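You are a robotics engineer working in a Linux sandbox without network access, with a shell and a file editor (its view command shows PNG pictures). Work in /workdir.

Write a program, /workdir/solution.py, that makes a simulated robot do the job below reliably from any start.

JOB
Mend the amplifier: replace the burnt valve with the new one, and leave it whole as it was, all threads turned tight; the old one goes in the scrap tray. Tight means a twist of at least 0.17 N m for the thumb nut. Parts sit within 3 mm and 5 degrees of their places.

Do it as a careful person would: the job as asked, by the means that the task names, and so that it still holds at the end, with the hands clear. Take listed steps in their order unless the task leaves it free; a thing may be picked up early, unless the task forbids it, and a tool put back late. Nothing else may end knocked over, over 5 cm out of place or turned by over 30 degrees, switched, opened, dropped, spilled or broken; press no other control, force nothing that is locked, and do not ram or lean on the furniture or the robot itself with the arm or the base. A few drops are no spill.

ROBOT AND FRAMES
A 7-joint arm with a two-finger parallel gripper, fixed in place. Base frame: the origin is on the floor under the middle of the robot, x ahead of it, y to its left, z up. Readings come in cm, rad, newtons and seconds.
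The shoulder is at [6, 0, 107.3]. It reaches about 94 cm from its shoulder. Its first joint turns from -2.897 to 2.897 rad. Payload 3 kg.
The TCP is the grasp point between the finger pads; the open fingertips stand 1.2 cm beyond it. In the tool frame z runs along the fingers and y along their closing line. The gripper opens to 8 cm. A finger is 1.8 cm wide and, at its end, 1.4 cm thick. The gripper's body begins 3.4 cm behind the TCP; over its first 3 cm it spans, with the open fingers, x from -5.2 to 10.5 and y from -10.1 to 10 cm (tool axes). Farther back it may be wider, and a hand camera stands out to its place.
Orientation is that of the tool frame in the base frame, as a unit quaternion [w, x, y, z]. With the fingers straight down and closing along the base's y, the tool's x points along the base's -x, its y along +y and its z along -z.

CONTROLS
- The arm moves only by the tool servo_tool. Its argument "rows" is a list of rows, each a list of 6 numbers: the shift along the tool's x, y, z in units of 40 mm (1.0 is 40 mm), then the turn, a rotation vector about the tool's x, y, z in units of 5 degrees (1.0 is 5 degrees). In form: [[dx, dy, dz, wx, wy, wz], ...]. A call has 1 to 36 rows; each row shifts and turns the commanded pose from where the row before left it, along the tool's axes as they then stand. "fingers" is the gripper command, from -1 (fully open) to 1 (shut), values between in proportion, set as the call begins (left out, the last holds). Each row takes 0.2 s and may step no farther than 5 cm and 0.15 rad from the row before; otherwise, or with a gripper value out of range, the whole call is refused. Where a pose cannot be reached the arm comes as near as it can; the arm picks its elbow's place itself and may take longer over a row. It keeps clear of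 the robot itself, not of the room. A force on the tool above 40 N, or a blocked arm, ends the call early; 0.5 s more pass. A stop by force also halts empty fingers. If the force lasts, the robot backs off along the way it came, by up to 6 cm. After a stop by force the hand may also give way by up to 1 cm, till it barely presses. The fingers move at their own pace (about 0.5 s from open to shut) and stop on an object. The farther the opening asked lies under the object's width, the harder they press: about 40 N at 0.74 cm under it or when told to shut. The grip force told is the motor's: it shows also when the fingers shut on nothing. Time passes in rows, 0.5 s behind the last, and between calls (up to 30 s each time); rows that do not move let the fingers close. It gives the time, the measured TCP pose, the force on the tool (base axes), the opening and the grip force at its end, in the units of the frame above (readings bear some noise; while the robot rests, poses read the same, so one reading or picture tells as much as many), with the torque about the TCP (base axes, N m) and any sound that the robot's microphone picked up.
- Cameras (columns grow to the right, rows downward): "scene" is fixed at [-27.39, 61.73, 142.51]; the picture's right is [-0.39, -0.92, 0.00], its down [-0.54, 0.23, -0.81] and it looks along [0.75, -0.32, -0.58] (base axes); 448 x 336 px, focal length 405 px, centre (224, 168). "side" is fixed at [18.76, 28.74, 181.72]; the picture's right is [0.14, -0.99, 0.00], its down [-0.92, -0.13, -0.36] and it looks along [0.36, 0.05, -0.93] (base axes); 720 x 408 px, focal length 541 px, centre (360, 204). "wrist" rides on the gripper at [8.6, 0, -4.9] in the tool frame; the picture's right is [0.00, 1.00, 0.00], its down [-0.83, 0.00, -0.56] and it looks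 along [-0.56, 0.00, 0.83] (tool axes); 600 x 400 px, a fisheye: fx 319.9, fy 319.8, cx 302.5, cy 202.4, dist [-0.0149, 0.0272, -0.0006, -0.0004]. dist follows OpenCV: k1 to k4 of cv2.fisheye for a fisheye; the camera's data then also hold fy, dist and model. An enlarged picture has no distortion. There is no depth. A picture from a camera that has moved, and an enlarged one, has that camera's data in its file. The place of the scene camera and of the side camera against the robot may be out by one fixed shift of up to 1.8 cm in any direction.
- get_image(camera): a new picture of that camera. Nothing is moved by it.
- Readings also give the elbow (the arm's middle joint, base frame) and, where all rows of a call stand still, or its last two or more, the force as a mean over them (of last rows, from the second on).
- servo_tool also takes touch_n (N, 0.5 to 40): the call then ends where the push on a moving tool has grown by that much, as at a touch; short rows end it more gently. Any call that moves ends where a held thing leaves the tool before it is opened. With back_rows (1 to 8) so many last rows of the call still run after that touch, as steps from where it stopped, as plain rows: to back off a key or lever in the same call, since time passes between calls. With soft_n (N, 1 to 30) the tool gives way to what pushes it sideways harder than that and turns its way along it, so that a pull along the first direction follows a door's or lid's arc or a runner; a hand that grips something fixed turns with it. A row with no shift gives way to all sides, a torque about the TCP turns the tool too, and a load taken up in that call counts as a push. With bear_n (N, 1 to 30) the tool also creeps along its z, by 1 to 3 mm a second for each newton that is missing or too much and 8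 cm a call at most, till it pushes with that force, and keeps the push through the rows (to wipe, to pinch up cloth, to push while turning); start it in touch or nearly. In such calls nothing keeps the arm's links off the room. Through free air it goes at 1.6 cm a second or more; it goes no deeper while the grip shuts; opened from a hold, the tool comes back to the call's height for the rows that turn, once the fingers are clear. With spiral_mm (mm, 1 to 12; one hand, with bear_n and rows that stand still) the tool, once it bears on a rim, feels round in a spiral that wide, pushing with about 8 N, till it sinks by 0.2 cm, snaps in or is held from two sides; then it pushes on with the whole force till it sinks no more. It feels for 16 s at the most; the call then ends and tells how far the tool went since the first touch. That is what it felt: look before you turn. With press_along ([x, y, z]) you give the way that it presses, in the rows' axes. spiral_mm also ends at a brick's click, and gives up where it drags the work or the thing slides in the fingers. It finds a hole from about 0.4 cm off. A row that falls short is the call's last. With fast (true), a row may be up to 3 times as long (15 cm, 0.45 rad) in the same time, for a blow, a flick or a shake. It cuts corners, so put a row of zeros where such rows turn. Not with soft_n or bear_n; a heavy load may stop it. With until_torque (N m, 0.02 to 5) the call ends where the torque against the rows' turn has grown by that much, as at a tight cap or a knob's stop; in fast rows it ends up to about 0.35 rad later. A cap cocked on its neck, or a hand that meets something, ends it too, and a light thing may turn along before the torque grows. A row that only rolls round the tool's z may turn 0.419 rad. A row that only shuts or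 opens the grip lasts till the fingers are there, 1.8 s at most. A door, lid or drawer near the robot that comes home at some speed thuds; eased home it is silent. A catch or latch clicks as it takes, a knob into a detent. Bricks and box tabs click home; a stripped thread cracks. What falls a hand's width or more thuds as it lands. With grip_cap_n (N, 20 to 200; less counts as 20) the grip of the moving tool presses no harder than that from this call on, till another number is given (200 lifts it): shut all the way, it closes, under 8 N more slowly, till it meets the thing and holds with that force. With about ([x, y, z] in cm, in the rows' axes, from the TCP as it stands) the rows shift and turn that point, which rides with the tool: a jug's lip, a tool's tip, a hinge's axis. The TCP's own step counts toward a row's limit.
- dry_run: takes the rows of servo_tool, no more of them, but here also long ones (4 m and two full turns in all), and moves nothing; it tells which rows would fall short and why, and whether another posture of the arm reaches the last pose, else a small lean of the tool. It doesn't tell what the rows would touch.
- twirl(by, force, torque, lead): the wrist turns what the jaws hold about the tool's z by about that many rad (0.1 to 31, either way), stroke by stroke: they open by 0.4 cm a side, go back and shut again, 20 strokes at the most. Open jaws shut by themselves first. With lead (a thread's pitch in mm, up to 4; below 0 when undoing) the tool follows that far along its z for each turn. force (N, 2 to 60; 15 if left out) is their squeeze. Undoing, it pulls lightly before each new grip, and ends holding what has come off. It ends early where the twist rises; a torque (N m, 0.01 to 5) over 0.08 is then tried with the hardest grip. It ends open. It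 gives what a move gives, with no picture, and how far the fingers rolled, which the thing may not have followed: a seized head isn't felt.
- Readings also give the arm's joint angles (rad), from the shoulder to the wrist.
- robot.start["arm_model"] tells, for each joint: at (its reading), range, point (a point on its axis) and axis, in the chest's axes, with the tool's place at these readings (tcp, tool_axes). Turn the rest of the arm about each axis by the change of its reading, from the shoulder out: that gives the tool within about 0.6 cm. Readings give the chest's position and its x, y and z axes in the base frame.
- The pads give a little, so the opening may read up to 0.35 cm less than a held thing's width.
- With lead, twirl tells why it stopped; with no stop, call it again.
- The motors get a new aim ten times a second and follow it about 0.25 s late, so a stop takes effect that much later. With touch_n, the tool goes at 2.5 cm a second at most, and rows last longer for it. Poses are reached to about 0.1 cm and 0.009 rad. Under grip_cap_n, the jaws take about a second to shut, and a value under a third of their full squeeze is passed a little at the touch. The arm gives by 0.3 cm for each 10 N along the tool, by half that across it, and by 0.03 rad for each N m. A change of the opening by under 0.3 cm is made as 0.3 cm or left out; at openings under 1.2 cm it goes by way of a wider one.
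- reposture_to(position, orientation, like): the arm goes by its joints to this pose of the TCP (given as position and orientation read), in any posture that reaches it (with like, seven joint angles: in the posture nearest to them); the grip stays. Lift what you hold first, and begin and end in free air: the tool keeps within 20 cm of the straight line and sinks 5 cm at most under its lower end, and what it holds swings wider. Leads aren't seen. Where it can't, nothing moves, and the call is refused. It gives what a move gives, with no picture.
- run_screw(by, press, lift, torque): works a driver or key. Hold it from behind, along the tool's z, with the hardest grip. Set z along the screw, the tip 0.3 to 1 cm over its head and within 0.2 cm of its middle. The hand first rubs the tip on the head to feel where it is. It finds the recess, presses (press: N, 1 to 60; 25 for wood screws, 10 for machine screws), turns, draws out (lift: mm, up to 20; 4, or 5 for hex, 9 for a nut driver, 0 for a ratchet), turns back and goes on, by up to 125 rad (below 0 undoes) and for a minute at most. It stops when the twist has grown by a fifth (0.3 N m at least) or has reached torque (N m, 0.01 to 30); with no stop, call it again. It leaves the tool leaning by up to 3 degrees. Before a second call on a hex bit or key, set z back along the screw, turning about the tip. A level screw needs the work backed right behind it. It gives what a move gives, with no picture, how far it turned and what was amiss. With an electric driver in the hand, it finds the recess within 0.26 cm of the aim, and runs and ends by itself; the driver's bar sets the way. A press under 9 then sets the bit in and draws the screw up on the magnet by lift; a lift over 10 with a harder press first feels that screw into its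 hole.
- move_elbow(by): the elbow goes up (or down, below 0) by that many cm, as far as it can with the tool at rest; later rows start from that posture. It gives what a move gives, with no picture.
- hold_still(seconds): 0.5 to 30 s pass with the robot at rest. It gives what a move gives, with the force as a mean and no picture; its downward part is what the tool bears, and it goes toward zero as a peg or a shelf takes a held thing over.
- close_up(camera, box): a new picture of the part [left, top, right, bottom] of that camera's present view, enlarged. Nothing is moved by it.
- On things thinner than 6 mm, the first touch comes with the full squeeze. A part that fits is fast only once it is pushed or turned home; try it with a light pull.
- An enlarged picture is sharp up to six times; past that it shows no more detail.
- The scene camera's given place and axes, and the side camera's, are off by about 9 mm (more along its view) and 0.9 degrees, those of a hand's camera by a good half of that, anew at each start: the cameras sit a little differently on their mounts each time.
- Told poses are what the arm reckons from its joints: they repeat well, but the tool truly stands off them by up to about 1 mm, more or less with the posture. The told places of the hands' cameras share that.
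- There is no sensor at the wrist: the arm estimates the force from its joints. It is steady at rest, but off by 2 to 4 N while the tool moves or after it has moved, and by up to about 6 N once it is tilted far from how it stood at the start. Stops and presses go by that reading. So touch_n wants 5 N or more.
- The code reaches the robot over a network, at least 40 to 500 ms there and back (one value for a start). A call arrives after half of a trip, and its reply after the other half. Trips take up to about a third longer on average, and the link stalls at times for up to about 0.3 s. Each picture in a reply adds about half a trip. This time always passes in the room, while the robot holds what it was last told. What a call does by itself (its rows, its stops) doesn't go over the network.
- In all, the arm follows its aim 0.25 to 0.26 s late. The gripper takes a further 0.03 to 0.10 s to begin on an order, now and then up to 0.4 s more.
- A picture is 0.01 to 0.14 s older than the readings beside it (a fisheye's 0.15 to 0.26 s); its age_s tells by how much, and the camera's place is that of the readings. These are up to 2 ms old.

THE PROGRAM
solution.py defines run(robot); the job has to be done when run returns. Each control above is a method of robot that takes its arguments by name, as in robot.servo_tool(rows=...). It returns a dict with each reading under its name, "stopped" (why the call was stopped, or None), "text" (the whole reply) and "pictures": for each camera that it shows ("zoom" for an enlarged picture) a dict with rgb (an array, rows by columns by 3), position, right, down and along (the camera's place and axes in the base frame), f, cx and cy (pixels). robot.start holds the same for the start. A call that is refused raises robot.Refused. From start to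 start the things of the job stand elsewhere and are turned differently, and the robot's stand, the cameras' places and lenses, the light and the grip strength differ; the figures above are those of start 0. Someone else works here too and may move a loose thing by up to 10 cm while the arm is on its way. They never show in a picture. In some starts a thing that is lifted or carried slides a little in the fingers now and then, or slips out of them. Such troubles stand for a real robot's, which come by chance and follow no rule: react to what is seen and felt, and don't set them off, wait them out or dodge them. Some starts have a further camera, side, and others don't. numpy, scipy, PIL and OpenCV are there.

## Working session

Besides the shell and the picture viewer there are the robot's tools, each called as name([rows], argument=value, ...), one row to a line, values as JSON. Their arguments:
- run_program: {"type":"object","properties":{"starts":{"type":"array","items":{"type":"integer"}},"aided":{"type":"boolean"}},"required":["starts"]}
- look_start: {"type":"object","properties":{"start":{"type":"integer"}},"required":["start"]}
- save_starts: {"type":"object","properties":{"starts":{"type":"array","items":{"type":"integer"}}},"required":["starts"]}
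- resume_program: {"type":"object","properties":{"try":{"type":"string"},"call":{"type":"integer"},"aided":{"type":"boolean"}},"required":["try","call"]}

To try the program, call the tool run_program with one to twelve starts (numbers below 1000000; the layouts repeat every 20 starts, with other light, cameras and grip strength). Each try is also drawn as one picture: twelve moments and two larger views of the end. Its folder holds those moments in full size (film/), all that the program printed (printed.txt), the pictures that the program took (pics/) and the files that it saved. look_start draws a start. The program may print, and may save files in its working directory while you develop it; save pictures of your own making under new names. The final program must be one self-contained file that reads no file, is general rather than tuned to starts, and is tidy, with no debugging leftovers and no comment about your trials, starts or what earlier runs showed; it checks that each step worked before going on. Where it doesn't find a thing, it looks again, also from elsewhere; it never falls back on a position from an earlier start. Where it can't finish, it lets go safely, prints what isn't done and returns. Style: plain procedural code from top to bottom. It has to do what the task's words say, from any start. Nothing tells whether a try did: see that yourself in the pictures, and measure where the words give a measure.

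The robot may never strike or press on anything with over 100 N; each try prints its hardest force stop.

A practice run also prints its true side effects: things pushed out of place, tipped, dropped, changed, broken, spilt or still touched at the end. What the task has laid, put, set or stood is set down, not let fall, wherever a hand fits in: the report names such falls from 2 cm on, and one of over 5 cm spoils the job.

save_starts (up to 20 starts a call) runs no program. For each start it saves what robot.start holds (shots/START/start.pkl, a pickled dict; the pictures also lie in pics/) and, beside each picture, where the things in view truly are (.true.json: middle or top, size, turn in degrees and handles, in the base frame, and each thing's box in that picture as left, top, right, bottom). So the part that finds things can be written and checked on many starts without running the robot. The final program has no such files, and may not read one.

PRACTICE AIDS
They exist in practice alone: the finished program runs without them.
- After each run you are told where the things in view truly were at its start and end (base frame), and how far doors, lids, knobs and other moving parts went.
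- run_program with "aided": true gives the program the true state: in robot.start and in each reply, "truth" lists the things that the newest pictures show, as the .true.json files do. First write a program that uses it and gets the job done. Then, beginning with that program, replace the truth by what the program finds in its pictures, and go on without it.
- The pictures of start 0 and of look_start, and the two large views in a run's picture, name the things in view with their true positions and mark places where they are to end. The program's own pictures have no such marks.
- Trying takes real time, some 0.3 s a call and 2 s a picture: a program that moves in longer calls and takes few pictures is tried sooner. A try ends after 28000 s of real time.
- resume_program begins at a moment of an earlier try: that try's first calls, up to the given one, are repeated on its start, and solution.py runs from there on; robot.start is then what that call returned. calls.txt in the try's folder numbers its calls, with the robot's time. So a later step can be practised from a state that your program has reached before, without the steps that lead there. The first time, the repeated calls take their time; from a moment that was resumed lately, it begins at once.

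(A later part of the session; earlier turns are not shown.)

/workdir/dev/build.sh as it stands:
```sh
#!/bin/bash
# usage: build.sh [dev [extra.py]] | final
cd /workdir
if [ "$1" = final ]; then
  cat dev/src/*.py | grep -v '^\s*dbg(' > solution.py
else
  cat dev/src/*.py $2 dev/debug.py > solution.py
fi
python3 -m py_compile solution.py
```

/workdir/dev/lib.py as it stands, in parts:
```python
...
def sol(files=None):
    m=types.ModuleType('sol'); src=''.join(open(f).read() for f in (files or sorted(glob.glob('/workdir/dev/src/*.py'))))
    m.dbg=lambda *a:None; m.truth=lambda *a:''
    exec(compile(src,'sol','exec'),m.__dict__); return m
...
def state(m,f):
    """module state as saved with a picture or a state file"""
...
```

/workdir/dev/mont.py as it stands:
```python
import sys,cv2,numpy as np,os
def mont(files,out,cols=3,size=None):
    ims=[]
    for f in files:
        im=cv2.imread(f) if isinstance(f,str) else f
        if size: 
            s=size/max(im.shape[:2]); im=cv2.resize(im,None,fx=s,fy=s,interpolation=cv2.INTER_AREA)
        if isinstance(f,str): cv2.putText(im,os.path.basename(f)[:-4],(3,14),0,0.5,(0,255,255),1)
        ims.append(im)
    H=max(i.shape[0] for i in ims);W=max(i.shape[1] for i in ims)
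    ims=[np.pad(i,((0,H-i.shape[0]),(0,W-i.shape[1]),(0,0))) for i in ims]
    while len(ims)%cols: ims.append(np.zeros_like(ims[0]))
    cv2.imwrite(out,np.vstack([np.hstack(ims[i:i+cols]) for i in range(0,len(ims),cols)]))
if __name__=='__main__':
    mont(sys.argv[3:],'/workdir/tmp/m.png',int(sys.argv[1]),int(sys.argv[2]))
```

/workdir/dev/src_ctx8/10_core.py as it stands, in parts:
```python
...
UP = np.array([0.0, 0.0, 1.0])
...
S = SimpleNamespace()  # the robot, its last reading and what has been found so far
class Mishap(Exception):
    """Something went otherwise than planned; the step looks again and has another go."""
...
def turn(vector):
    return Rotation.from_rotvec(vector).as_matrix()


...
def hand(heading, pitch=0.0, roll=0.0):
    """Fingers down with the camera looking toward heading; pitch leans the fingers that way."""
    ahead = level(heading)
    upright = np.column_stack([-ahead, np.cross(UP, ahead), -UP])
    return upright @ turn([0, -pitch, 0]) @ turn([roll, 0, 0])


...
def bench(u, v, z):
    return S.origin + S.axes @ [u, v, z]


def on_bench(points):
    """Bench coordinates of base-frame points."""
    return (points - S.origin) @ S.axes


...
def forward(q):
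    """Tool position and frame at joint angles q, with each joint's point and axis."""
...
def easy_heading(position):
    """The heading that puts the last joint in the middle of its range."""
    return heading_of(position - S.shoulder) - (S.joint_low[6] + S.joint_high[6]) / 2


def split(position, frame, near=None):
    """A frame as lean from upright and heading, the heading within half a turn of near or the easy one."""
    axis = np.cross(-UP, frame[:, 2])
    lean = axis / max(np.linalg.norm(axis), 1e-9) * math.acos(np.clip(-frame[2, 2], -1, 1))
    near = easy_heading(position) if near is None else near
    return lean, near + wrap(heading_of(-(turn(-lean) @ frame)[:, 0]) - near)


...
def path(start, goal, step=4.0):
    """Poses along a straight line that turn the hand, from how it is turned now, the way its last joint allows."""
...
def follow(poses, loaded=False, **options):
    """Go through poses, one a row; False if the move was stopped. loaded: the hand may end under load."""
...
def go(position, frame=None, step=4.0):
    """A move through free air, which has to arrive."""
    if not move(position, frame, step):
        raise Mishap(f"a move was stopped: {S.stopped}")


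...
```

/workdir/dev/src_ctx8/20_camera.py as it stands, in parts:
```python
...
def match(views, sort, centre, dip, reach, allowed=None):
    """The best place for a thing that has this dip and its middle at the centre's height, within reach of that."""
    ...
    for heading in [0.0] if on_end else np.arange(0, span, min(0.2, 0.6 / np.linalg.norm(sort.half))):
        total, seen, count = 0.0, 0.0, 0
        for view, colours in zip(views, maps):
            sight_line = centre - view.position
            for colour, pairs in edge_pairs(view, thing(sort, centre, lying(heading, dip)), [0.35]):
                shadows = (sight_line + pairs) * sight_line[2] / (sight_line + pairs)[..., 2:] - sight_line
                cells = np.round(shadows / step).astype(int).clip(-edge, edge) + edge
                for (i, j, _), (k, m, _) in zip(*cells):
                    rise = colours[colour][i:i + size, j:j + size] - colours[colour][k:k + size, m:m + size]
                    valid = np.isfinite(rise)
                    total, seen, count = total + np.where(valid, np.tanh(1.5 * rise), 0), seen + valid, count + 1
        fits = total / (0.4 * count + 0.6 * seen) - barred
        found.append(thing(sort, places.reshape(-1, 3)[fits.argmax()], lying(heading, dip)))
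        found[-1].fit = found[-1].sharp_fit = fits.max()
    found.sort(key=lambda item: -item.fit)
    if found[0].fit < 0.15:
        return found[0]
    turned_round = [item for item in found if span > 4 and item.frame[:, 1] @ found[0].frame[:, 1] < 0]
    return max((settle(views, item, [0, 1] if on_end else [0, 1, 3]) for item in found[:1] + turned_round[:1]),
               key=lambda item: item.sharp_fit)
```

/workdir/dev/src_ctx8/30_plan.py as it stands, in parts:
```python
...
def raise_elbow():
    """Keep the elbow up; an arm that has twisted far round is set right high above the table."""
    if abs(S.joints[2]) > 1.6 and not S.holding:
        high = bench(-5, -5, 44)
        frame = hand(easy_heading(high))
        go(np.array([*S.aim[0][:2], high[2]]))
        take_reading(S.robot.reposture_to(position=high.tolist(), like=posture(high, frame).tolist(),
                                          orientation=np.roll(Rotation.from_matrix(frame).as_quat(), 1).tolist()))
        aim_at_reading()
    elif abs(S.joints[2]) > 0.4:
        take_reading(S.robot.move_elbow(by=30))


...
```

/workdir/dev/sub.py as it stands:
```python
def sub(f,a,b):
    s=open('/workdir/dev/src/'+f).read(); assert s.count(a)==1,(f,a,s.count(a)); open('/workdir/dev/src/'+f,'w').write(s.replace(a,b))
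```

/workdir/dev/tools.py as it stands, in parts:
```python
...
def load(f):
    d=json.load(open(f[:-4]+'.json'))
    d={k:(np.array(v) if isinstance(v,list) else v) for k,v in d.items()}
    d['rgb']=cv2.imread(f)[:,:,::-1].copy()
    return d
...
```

```bash
cd /workdir && grep -E '#(22[1-9]|23[0-6]|24[0-4]) ' runs/042_start119/log.txt | sed -E 's/F\[.*q\[/q[/' | cut -c1-220; grep -n "fell short" -B3 runs/042_start109/log.txt | sed -E 's/F\[.*q\[/q[/' | cut -c1-220; python3 - <<'EOF'
import sys; sys.path.insert(0,'dev')
from lib import *
m=sol(); S=m.S
state(m,'runs/042_start119/p218.pkl')
print(S.joint_low,S.joint_high,m.on_bench(S.shoulder))
EOF
grep -c . runs/042_start119/calls.txt; sed -n 228,234p runs/042_start119/calls.txt | cut -c1-400
```

```text
   #221 659s servo_ {'rows': 2} -> [-6.49, -4.09, 10.15] q[-1.74, 0.65, 0.59, 1.93, 2.1, 0.08, -2.67]   [follow<rise<pick_up]
   #222 660s move_e {'by': 30} -> [-6.47, -4.07, 10.16] q[-1.48, 0.56, 0.3, 1.98, 2.03, 0.21, -2.48]   [raise_elbow<travel<park]
   #223 665s servo_ {'rows': 20} -> [-37.94, 5.35, 6.74] q[-0.94, 0.94, 0.47, 1.41, 2.24, -0.51, -2.37]   [follow<travel<park]
   #224 668s servo_ {'rows': 11, 'touch_n': 6} -> [-37.96, 5.31, 2.92] q[-0.9, 1.0, 0.42, 1.4, 2.2, -0.45, -2.31]   [follow<feel<set_down]
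   #225 670s servo_ {'rows': 15, 'touch_n': 6} -> [-37.96, 5.29, 1.67] q[-0.89, 1.02, 0.4, 1.4, 2.18, -0.44, -2.28] stopped in row 11: the force on the tool changed by as much as was asked; the commanded pose now lies on
   #226 671s servo_ {'rows': 1, 'fingers': 0.03} -> [-37.95, 5.3, 1.67] q[-0.89, 1.02, 0.4, 1.4, 2.18, -0.44, -2.28]   [fingers<release<set_down]
   #227 673s servo_ {'rows': 3} -> [-37.99, 5.32, 5.72] q[-0.95, 0.96, 0.48, 1.42, 2.19, -0.5, -2.33]   [follow<rise<set_down]
   #228 674s move_e {'by': 30} -> [-38.01, 5.32, 5.7] q[-0.95, 0.96, 0.48, 1.42, 2.19, -0.5, -2.33]   [raise_elbow<travel<look_from]
   #229 674s servo_ {'rows': 5} -> [-38.01, 5.46, 6.17] q[-0.78, 0.99, 0.17, 1.2, 2.83, -0.57, -2.84]   [follow<travel<look_from]
   #230 675s servo_ {'rows': 1, 'fingers': -0.12} -> [-38.01, 5.48, 6.2] q[-0.79, 0.99, 0.17, 1.2, 2.83, -0.57, -2.84]   [fingers<get_clear]
   #231 677s servo_ {'rows': 3} -> [-37.99, 5.3, 8.19] q[-0.8, 0.94, 0.18, 1.24, 2.82, -0.58, -2.83]   [follow<get_clear]
   #232 677s servo_ {'rows': 8} -> [-37.94, 5.18, 8.14] q[-0.8, 0.94, 0.19, 1.25, 2.82, -0.57, -2.84]   [follow<travel<look_from]
   #233 678s servo_ {'rows': 1, 'fingers': -0.12} -> [-37.94, 5.18, 8.16] q[-0.8, 0.94, 0.19, 1.25, 2.82, -0.57, -2.84]   [fingers<get_clear]
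   #234 679s servo_ {'rows': 3} -> [-37.89, 4.99, 10.05] q[-0.81, 0.89, 0.2, 1.28, 2.81, -0.58, -2.84]   [follow<get_clear]
   #235 680s servo_ {'rows': 10} -> [-37.97, 4.86, 10.05] q[-0.81, 0.89, 0.2, 1.29, 2.8, -0.58, -2.84]   [follow<travel<look_from]
   #236 681s servo_ {'rows': 1, 'fingers': -0.12} -> [-37.97, 4.86, 10.04] q[-0.81, 0.89, 0.2, 1.29, 2.8, -0.58, -2.84]   [fingers<get_clear]
   #240 685s servo_ {'rows': 3} -> [-37.87, 4.5, 13.03] q[-0.83, 0.81, 0.22, 1.35, 2.79, -0.57, -2.83]   [follow<get_clear]
   #241 686s servo_ {'rows': 5} -> [-37.89, 4.5, 13.03] q[-0.83, 0.81, 0.22, 1.35, 2.79, -0.57, -2.83]   [follow<travel<look_from]
   #242 686s servo_ {'rows': 1, 'fingers': -0.12} -> [-37.89, 4.5, 13.03] q[-0.83, 0.81, 0.22, 1.35, 2.79, -0.57, -2.83]   [fingers<get_clear]
   #243 687s servo_ {'rows': 3} -> [-37.85, 4.3, 14.0] q[-0.83, 0.79, 0.23, 1.36, 2.79, -0.58, -2.83]   [follow<get_clear]
   #244 688s servo_ {'rows': 8} -> [-37.86, 4.26, 13.96] q[-0.8, 0.78, 0.18, 1.36, 2.84, -0.58, -2.87]   [follow<travel<look_from]
331-   #261 810s servo_ {'rows': 4} -> [-0.16, -7.92, 4.47] q[0.69, 0.68, -0.06, 1.94, -0.07, 0.36, 0.45]   [follow<nudge<take_anyhow]
332-   #262 814s servo_ {'rows': 19, 'touch_n': 6} -> [-0.13, -7.77, 3.57] q[0.69, 0.7, -0.06, 1.93, -0.07, 0.35, 0.45] stopped in row 17: the force on the tool changed by as much as was asked; the commanded pose now lie
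333-   #263 822s servo_ {'rows': 34, 'bear_n': 5, 'press_along': [0.17070797291275777, 0.0007033571315817402, 0.9853214162255698]} -> [1.82, -12.48, 2.33] q[0.65, 0.65, -0.06, 2.09, -0.08, 0.24, 0.41]   [follow<nudge<tak
334:!!! mishap the arm fell short of a pose
[-2.86234 -1.72788 -2.86234  0.10472 -2.86234 -0.57596 -3.64774] [2.86234 1.72788 2.86234 3.03687 2.86234 3.12414 2.07694] [-33.81980853 -61.48911742  33.28883124]
309
228 673.5 s move_elbow
229 674.5 s servo_tool
230 675.4 s servo_tool
231 676.6 s servo_tool
232 677.4 s servo_tool
233 678.2 s servo_tool
234 679.3 s servo_tool
```

```bash
cd /workdir && cat > tmp/q5.py <<'EOF'
import glob,re,numpy as np,sys
n=0
for run in sorted(glob.glob(sys.argv[1])):
    out=[]; n+=1; prev=0
    for line in open(run+'/log.txt'):
        mm=re.match(r'   #(\d+) .* q\[([^]]*)\]',line)
        if mm:
            q=np.array([float(x) for x in mm.group(2).split(',')])
            who=line[line.rindex('[')+1:-2]
            big=abs(q[4])>1.2
            if big and not prev: out.append([mm.group(1),who.split('<')[-1],0,9,0])
            if big: out[-1][2]=max(out[-1][2],abs(q[4])); out[-1][3]=min(out[-1][3],q[5]); out[-1][4]+=1
            prev=big
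        if 'fell short' in line and (not out or out[-1]!='SHORT'): out.append('SHORT'); prev=0
    if out: print(run[5:],*[o if o=='SHORT' else '#%s %s q5=%.1f q6=%.2f n%d |'%tuple(o) for o in out[:8]])
print(n)
EOF
python3 tmp/q5.py 'runs/0[34][0-9]_start*' | cut -c1-260 | tail -70
```

```text
033_start0 SHORT
033_start2 #100 look_at q5=1.2 q6=-0.50 n1 | #221 look_at q5=1.5 q6=-0.02 n1 |
034_start1 #367 set_down q5=1.3 q6=0.07 n3 | #396 look_at q5=1.7 q6=0.48 n1 |
034_start11 #136 put_in_holder q5=2.1 q6=0.68 n9 | #218 look_at q5=1.3 q6=0.01 n1 | SHORT
034_start12 #208 park q5=1.6 q6=0.62 n5 |
034_start16 #198 look_at q5=1.4 q6=-0.43 n1 |
034_start19 #121 put_in_holder q5=1.2 q6=-0.33 n3 | #243 scrap_old_valve q5=1.4 q6=0.01 n1 |
034_start3 #89 put_in_holder q5=2.0 q6=0.55 n7 | #276 scrap_old_valve q5=1.2 q6=0.18 n1 | #440 reach_for q5=1.4 q6=0.36 n6 |
034_start4 #205 look_from q5=1.4 q6=0.24 n3 |
034_start7 #106 stand_new_valve q5=1.7 q6=0.02 n1 | #210 park q5=1.5 q6=0.48 n6 |
034_start8 #123 reach_for q5=2.1 q6=0.27 n13 | #351 look_at q5=1.2 q6=0.71 n1 | #494 reach_for q5=1.5 q6=0.48 n6 |
035_start11 #94 put_in_holder q5=2.1 q6=0.89 n8 | #160 look_from q5=1.4 q6=0.18 n2 | #415 reach_for q5=1.5 q6=0.72 n5 | #422 set_down q5=1.2 q6=0.79 n3 |
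035_start19 #169 look_from q5=1.3 q6=-0.35 n1 | #341 scrap_old_valve q5=1.6 q6=0.17 n1 |
035_start25 #135 put_in_holder q5=2.0 q6=0.43 n56 |
035_start26 #108 reach_for q5=2.2 q6=0.37 n5 | #268 reach_for q5=1.3 q6=0.38 n3 |
035_start29 #259 reach_for q5=1.6 q6=0.44 n5 |
035_start30 #87 put_in_holder q5=2.0 q6=0.69 n7 | #155 look_from q5=1.2 q6=-0.01 n2 | #324 scrap_old_valve q5=1.2 q6=0.14 n1 | #420 reach_for q5=2.0 q6=0.71 n13 |
035_start34 SHORT
035_start35 #78 look_from q5=1.7 q6=0.30 n1 |
035_start38 #114 reach_for q5=1.3 q6=0.42 n5 |
035_start4 #306 scrap_old_valve q5=1.6 q6=0.63 n7 | #378 put_in_holder q5=1.9 q6=0.47 n8 | #524 look_from q5=1.5 q6=0.10 n1 | #539 park q5=1.7 q6=0.86 n7 |
038_start11 #120 put_in_holder q5=2.2 q6=0.87 n8 | #252 look_from q5=1.3 q6=0.12 n2 | #323 reach_for q5=2.2 q6=0.20 n5 | #460 put_in_holder q5=2.1 q6=0.61 n12 |
038_start19 #153 look_from q5=1.3 q6=0.66 n1 | #285 scrap_old_valve q5=1.6 q6=0.17 n1 |
038_start25 #90 put_in_holder q5=2.0 q6=0.48 n8 | #186 reach_for q5=2.2 q6=0.04 n11 | #236 look_from q5=1.4 q6=0.64 n1 | #244 reach_for q5=1.5 q6=0.45 n9 | #290 look_from q5=1.6 q6=0.66 n1 | #330 look_from q5=1.4 q6=0.60 n1 | #365 reach_for q5=1.4 q6=0.15 n4 |
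038_start26 #82 reach_for q5=2.2 q6=0.32 n5 | #212 reach_for q5=1.3 q6=0.32 n2 | #215 scrap_old_valve q5=1.4 q6=0.59 n8 | #467 look_from q5=1.3 q6=-0.08 n1 |
038_start41 #266 scrap_old_valve q5=1.2 q6=-0.05 n4 | #438 look_from q5=1.7 q6=0.50 n1 |
038_start42 #86 put_in_holder q5=2.0 q6=0.56 n8 | #235 reach_for q5=2.3 q6=0.04 n4 | #364 reach_for q5=1.3 q6=0.95 n2 | #427 look_from q5=1.5 q6=0.44 n1 |
038_start43 #108 look_from q5=1.2 q6=-0.51 n1 | #171 look_from q5=1.4 q6=-0.03 n2 | #318 reach_for q5=1.6 q6=-0.19 n11 | #363 park q5=1.4 q6=0.65 n6 | #402 reach_for q5=1.2 q6=0.05 n2 |
038_start47 #130 put_in_holder q5=1.7 q6=0.03 n1 |
038_start53 #303 look_from q5=1.3 q6=0.22 n3 |
038_start58 #103 reach_for q5=1.4 q6=0.38 n6 | #176 look_from q5=1.6 q6=0.26 n2 |
039_start62 #86 put_in_holder q5=2.0 q6=0.55 n8 |
039_start63 #92 put_in_holder q5=2.0 q6=0.35 n8 |
039_start67 #104 put_in_holder q5=1.8 q6=0.13 n1 |
039_start68 #104 put_in_holder q5=2.1 q6=0.36 n9 |
039_start76 #130 look_from q5=1.3 q6=-0.43 n1 |
039_start78 #103 reach_for q5=1.4 q6=0.48 n5 |
040_start65 #241 reach_for q5=1.3 q6=0.14 n4 | #436 reach_for q5=1.5 q6=0.51 n6 | #467 look_from q5=1.6 q6=0.38 n1 |
040_start66 #126 reach_for q5=2.1 q6=0.40 n5 |
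040_start71 #88 put_in_holder q5=2.1 q6=0.46 n8 | #154 look_from q5=1.5 q6=0.17 n2 | #177 look_from q5=1.7 q6=0.08 n2 | #736 look_from q5=1.5 q6=-0.01 n3 | #755 look_from q5=1.5 q6=0.05 n1 | #852 look_from q5=1.5 q6=0.04 n1 | #961 look_from q5=1.5 q6=0.02 n1 |
040_start72 #97 look_from q5=1.2 q6=-0.12 n1 | #631 look_from q5=1.7 q6=0.37 n1 | #928 reach_for q5=1.2 q6=-0.25 n1 |
040_start75 #77 look_from q5=1.7 q6=0.32 n1 | #374 put_in_holder q5=2.1 q6=0.27 n7 |
040_start77 #329 look_from q5=1.5 q6=0.51 n1 | #389 look_from q5=1.5 q6=0.48 n1 |
040_start79 #82 reach_for q5=2.0 q6=0.55 n12 | #335 scrap_old_valve q5=1.7 q6=0.20 n1 |
040_start80 #63 reach_for q5=1.3 q6=0.87 n5 |
040_start82 #86 put_in_holder q5=1.8 q6=0.35 n3 | SHORT #89 get_clear q5=1.8 q6=0.39 n2 | #116 put_in_holder q5=2.1 q6=0.56 n7 | #271 reach_for q5=2.3 q6=0.02 n4 |
040_start93 #199 look_from q5=1.2 q6=-0.33 n1 | #393 set_down q5=1.2 q6=0.54 n4 |
040_start98 #130 reach_for q5=2.0 q6=0.49 n5 | #159 reach_for q5=1.5 q6=0.80 n5 | #252 look_from q5=1.2 q6=-0.56 n1 | #258 look_from q5=1.4 q6=0.18 n2 | #280 look_from q5=1.3 q6=0.31 n3 |
041_start101 #139 reach_for q5=1.9 q6=0.71 n6 | #257 park q5=1.4 q6=0.44 n6 |
041_start108 #104 put_in_holder q5=2.1 q6=0.39 n8 |
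041_start109 #262 reach_for q5=1.5 q6=0.13 n5 |
041_start110 #86 put_in_holder q5=2.0 q6=0.70 n7 | #391 reach_for q5=1.4 q6=0.18 n4 |
041_start116 #285 look_from q5=1.3 q6=0.07 n2 | #293 reach_for q5=1.9 q6=0.38 n10 | #348 look_from q5=1.2 q6=0.49 n1 |
041_start119 #88 put_in_holder q5=1.9 q6=0.44 n8 | #279 scrap_old_valve q5=1.6 q6=0.13 n5 |
041_start65 #90 put_in_holder q5=2.0 q6=0.37 n8 | #325 scrap_old_valve q5=1.4 q6=0.27 n1 | #469 reach_for q5=1.3 q6=0.91 n5 |
041_start71 #100 put_in_holder q5=2.1 q6=0.81 n8 | #166 look_from q5=1.5 q6=0.18 n2 | #226 reach_for q5=2.2 q6=0.20 n9 |
041_start72 #311 look_from q5=1.3 q6=0.51 n1 |
041_start93 #261 look_from q5=1.6 q6=0.11 n2 | #269 reach_for q5=1.3 q6=0.58 n6 | #461 look_from q5=1.4 q6=0.00 n1 |
042_start109 #114 look_from q5=1.2 q6=0.89 n1 | SHORT
042_start116 #150 look_from q5=1.3 q6=-0.42 n1 |
042_start119 #97 put_in_holder q5=1.9 q6=0.40 n8 | #216 reach_for q5=2.8 q6=-0.57 n13 | SHORT #230 get_clear q5=2.8 q6=-0.58 n3 | SHORT #233 get_clear q5=2.8 q6=-0.58 n3 | SHORT #236 get_clear q5=2.8 q6=-0.58 n3 |
042_start120 #138 look_from q5=1.4 q6=0.10 n2 | #152 park q5=1.7 q6=0.58 n1 | #228 park q5=1.3 q6=0.39 n1 | #290 look_from q5=1.2 q6=0.16 n2 |
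042_start121 #161 look_from q5=1.5 q6=0.15 n2 | #329 put_in_holder q5=1.9 q6=0.64 n7 |
042_start122 #114 put_in_holder q5=2.0 q6=0.59 n7 | #182 look_from q5=1.5 q6=0.10 n2 |
042_start123 #88 put_in_holder q5=1.4 q6=0.30 n6 | #121 look_from q5=1.4 q6=0.16 n1 | #145 put_in_holder q5=2.0 q6=0.50 n8 | #218 look_from q5=1.3 q6=0.19 n2 | #246 reach_for q5=1.3 q6=-0.27 n2 |
042_start125 #86 put_in_holder q5=2.1 q6=0.16 n8 |
042_start127 #99 reach_for q5=1.3 q6=0.47 n5 |
042_start130 #97 look_from q5=1.7 q6=0.46 n1 | #152 look_from q5=1.2 q6=-0.55 n1 | #324 scrap_old_valve q5=1.4 q6=0.08 n6 | #352 park q5=1.6 q6=0.40 n1 |
042_start71 #90 put_in_holder q5=1.8 q6=0.48 n6 | #145 look_from q5=1.3 q6=1.27 n1 | #250 look_from q5=1.7 q6=0.08 n2 | #297 look_from q5=1.3 q6=0.32 n1 | #389 look_from q5=1.2 q6=1.21 n1 |
113
```

```bash
cd /workdir && python3 - <<'EOF'
import sys; sys.path.insert(0,'dev')
from sub import sub
sub('30_plan.py','''    """Keep the elbow up; an arm that has twisted far round is set right high above the table."""
    if abs(S.joints[2]) > 1.6 and not S.holding:
        high = bench(-5, -5, 44)
        frame = hand(easy_heading(high))
        go(np.array([*S.aim[0][:2], high[2]]))
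''','''    """Keep the elbow up. An arm that has twisted far round, or a wrist that has turned over and come to its end,
    is set right high above the table."""
    turned_over = abs(S.joints[4]) > 2 and S.joints[5] < S.joint_low[5] + 0.05
    if turned_over or (abs(S.joints[2]) > 1.6 and not S.holding):
        high = bench(-5, -5, 44)
        frame = hand(easy_heading(high))
        lift, relief = (high - S.aim[0]) * UP, 0.8 * turned_over * forward(S.joints)[3][5]
        if not follow([(S.aim[0] + s * lift, turn(s * relief) @ S.aim[1]) for s in np.linspace(0.07, 1, 15)]):
            raise Mishap(f"a move was stopped: {S.stopped}")
''')
EOF
cat dev/resume.sh; ls runs/042_start119/state*; grep -n "STATE" runs/042_start119/log.txt
```

```text
#!/bin/bash
# usage: resume.sh rundir stateindex [extra.py] -> builds solution.py that resumes there; prints the call number
cd /workdir
python3 - "$1" "$2" <<'P'
import sys,pickle,base64,zlib
b=open('%s/state_%02d.pkl'%(sys.argv[1],int(sys.argv[2])),'rb').read()
open('tmp/resume.py','w').write('\nimport base64, zlib\nRESUME = zlib.decompress(base64.b64decode(%r))\n'%base64.b64encode(zlib.compress(b)))
import io
class U(pickle.Unpickler):
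    def persistent_load(self,k): return k
print('call',U(io.BytesIO(b)).load()['n'])
P
cat dev/src/*.py $3 tmp/resume.py dev/debug.py > solution.py; python3 -m py_compile solution.py
runs/042_start119/state_01.pkl
runs/042_start119/state_02.pkl
runs/042_start119/state_03.pkl
runs/042_start119/state_04.pkl
runs/042_start119/state_05.pkl
runs/042_start119/state_06.pkl
runs/042_start119/state_07.pkl
runs/042_start119/state_08.pkl
1:=== STATE 1 call 0
7:=== STATE 2 call 4
47:=== STATE 3 call 34
68:=== STATE 4 call 49
147:=== STATE 5 call 112
188:=== STATE 6 call 145
244:=== STATE 7 call 190
356:=== STATE 8 call 267
```

```bash
cd /workdir && cat > dev/midstate.py <<'EOF'
"""midstate.py rundir pNNN index call 'python edits' -> tmp/mid/state_XX.pkl"""
import sys,pickle,os; sys.path.insert(0,'/workdir/dev')
from lib import *
m=sol(); S=m.S
state(m,'%s/%s.pkl'%(sys.argv[1],sys.argv[2]))
exec(sys.argv[5] if len(sys.argv)>5 else '',m.__dict__)
sorts={k:v for k,v in vars(m).items() if isinstance(v,m.SimpleNamespace) and hasattr(v,'outline')}
class P(pickle.Pickler):
    def persistent_id(self,o): return next((k for k,v in sorts.items() if v is o),None) if isinstance(o,m.SimpleNamespace) else None
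os.makedirs('/workdir/tmp/mid',exist_ok=True)
st={k:v for k,v in vars(S).items() if k not in ('robot','reading','position','frame','aim','joints','width','force','who')}
with open('/workdir/tmp/mid/state_%02d.pkl'%int(sys.argv[3]),'wb') as f: P(f).dump({'index':int(sys.argv[3]),'n':int(sys.argv[4]),'S':st})
EOF
python3 dev/midstate.py runs/042_start119 p218 7 227 'S.things["right nut"].position=bench(-38,5.3,.65); S.holding=None' && dev/resume.sh tmp/mid 7
```

```text
call 227
```

resume_program(try="042_start119", call=227, aided=true)

```text
start 119: the program ran to its end; ended at 1356 s after 242 calls; force stops 0; side effects: none; picture: runs/043_start119/film.png
truly, at the start (base frame, cm): retainer bar middle [25.7, -67.4, 88.4], turned -135.0 degrees; valve middle [28.2, -64.8, 83.2], turned -135.0 degrees; valve middle [41.7, -55.2, 75.5], turned 123.0 degrees; thumb nut middle [32.2, -60.9, 89.5], turned -135.0 degrees; thumb nut middle [19.2, -73.9, 89.5], turned -135.0 degrees; burnt valve middle [23.1, -69.9, 83.2], turned -135.0 degrees; scrap tray top [6.6, -85.1, 74.4], turned -135.0 degrees
truly, at the end (base frame, cm): retainer bar middle [25.7, -67.3, 88.4], turned -135.0 degrees; valve middle [28.2, -64.8, 83.2], turned -135.0 degrees; valve middle [23.1, -69.9, 83.2], turned 179.0 degrees; thumb nut middle [32.2, -60.8, 89.5], turned -147.0 degrees; thumb nut middle [19.1, -73.8, 89.5], turned -70.0 degrees; burnt valve middle [6.8, -84.9, 75.9], turned 42.0 degrees; scrap tray top [6.6, -85.1, 74.4], turned -135.0 degrees; valve amplifier middle [28.0, -69.7, 82.1], turned -135.0 degrees; scrap tray middle [6.6, -85.1, 75.5], turned -135.0 degrees; amplifier leaflet middle [47.2, -90.8, 87.3], turned -151.0 degrees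; valve holder middle [40.5, -46.9, 75.1], turned -135.0 degrees
Setback: the arm fell short of a pose
The amplifier is mended.
```

```bash
cd /workdir && head -24 runs/043_start119/log.txt | sed -E 's/F\[.*q\[/q[/' | cut -c1-200; grep -h leaflet runs/042_start119/*.txt | head -3 | cut -c1-100; python3 - <<'EOF'
import json,glob
for f in glob.glob('/workdir/shots/19/pics/*.true.json'):
    d=json.load(open(f))
    for t in (d if isinstance(d,list) else d.get('things',[])):
        if 'leaflet' in t['name']: print(f,t)
EOF
```

```text
=== STATE 7 call 227
=== step take_nut_off (1,)
   #228 674s move_e {'by': 30} -> [-37.99, 5.32, 5.69] q[-0.95, 0.96, 0.48, 1.42, 2.19, -0.5, -2.33]   [raise_elbow<travel<look_from]
   #229 674s servo_ {'rows': 5} -> [-37.95, 5.47, 6.16] q[-0.78, 0.99, 0.16, 1.21, 2.84, -0.57, -2.85]   [follow<travel<look_from]
!!! mishap the arm fell short of a pose
   #230 675s servo_ {'rows': 1, 'fingers': -0.12} -> [-37.96, 5.48, 6.16] q[-0.78, 0.99, 0.16, 1.21, 2.84, -0.57, -2.85]   [fingers<get_clear]
   #231 677s servo_ {'rows': 3} -> [-37.9, 5.34, 8.08] q[-0.8, 0.94, 0.18, 1.24, 2.83, -0.57, -2.86]   [follow<get_clear]
=== step take_nut_off (1,)
   #232 680s servo_ {'rows': 15} -> [-37.97, 5.25, 44.08] q[-1.73, 0.2, 1.14, 1.82, 2.46, -0.06, -2.47]   [follow<raise_elbow<travel]
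   #233 684s repost {} -> [-4.98, -5.05, 44.03] q[-1.28, 0.24, 0.02, 1.48, -0.0, 1.43, -0.78]   [raise_elbow<travel<look_from]
   #234 689s servo_ {'rows': 20} -> [-38.09, 7.48, 10.14] q[-0.79, 0.79, 0.08, 1.47, -0.06, 1.02, 0.09]   [follow<travel<look_from]
   #235 690s hold_s {'seconds': 0.5} -> [-38.08, 7.46, 10.17] q[-0.79, 0.79, 0.09, 1.47, -0.06, 1.02, 0.09]   [rest<look<look_from]
   #236 get_image {'camera': 'wrist'} [look<look_from<look_at]
   #237 692s servo_ {'rows': 7} -> [-40.0, 1.87, 7.35] q[-0.52, 0.6, -0.16, 2.01, -0.13, 0.35, 0.78]   [follow<travel<look_from]
   #238 693s hold_s {'seconds': 0.5} -> [-40.1, 1.78, 7.35] q[-0.52, 0.6, -0.16, 2.01, -0.13, 0.35, 0.78]   [rest<look<look_from]
   #239 get_image {'camera': 'wrist'} [look<look_from<look_at]
sight right nut [-37.99   4.83   0.65] [134.9  90. ] 0.73 0.67 T[-38.    4.8   0.6] 91 t0
=== STATE 8 call 239
=== step take_bar_off ()
   #240 694s servo_ {'rows': 1, 'fingers': -0.1} -> [-40.1, 1.78, 7.35] q[-0.52, 0.6, -0.16, 2.01, -0.13, 0.35, 0.78]   [fingers<reach_for<take_bar_off]
   #241 699s servo_ {'rows': 19} -> [-0.05, 0.12, 19.81] q[-1.03, 0.63, -0.32, 1.53, 0.22, 1.01, 0.95]   [follow<travel<reach_for]
   #242 703s servo_ {'rows': 16, 'touch_n': 6} -> [0.02, 0.13, 15.35] q[-1.04, 0.7, -0.31, 1.55, 0.24, 0.93, 0.93]   [follow<feel<reach_for]
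   #243 704s servo_ {'rows': 1, 'fingers': 1.0} -> [0.02, 0.08, 15.35] q[-1.04, 0.7, -0.31, 1.55, 0.24, 0.94, 0.93]   [fingers<grip<take_bar_off]
   #244 706s servo_ {'rows': 7} -> [-0.05, 0.09, 18.84] q[-1.03, 0.64, -0.32, 1.54, 0.22, 0.99, 0.94]   [follow<take_bar_off]
```

```bash
cd /workdir && dev/build.sh final && wc -l solution.py && (python3 -m pyflakes solution.py || true) && grep -n "dbg\|truth\|open(" solution.py; python3 - <<'EOF'
import ast,collections
src=open('/workdir/solution.py').read(); t=ast.parse(src)
defs=[n.name for n in t.body if isinstance(n,(ast.FunctionDef,ast.ClassDef))]
for n in t.body:
    if isinstance(n,ast.Assign):
        defs+=[x.id for tg in n.targets for x in ast.walk(tg) if isinstance(x,ast.Name) and isinstance(x.ctx,ast.Store)]
uses=collections.Counter(x.id for x in ast.walk(t) if isinstance(x,ast.Name) and isinstance(x.ctx,ast.Load))
print('unused',[d for d in defs if not uses[d]]); print('dups',[d for d,c in collections.Counter(defs).items() if c>1])
for f in t.body:
    if isinstance(f,ast.FunctionDef):
        st={x.id for x in ast.walk(f) if isinstance(x,ast.Name) and isinstance(x.ctx,ast.Store)}|{a.arg for a in f.args.args}
        ld={x.id for x in ast.walk(f) if isinstance(x,ast.Name) and isinstance(x.ctx,ast.Load)}
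        if st-ld-{'_'}: print(f.name,st-ld-{'_'})
        sh=st&set(defs)
        if sh: print('  shadows',f.name,sh)
attrs=collections.defaultdict(set)
for x in ast.walk(t):
    if isinstance(x,ast.Attribute) and isinstance(x.value,ast.Name) and x.value.id=='S': attrs[x.attr].add(type(x.ctx).__name__)
print({k:v for k,v in attrs.items() if len(v)<2})
EOF
```

```text
1879 solution.py
unused ['run']
dups []
  shadows hand {'upright'}
  shadows match {'rise'}
{}
python3.13: No module named pyflakes
```

```bash
cd /workdir && python3 - <<'EOF'
import sys; sys.path.insert(0,'dev')
from sub import sub
sub('10_core.py','''    upright = np.column_stack([-ahead, np.cross(UP, ahead), -UP])
    return upright @ turn''','''    plumb = np.column_stack([-ahead, np.cross(UP, ahead), -UP])
    return plumb @ turn''')
sub('20_camera.py','''                    rise = colours[colour][i:i + size, j:j + size] - colours[colour][k:k + size, m:m + size]
                    valid = np.isfinite(rise)
                    total, seen, count = total + np.where(valid, np.tanh(1.5 * rise), 0), seen + valid, count + 1
''','''                    drop = colours[colour][i:i + size, j:j + size] - colours[colour][k:k + size, m:m + size]
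                    valid = np.isfinite(drop)
                    total, seen, count = total + np.where(valid, np.tanh(1.5 * drop), 0), seen + valid, count + 1
''')
EOF
dev/build.sh final; cp solution.py dev/final_v1.py
```

```text
(no output)
```

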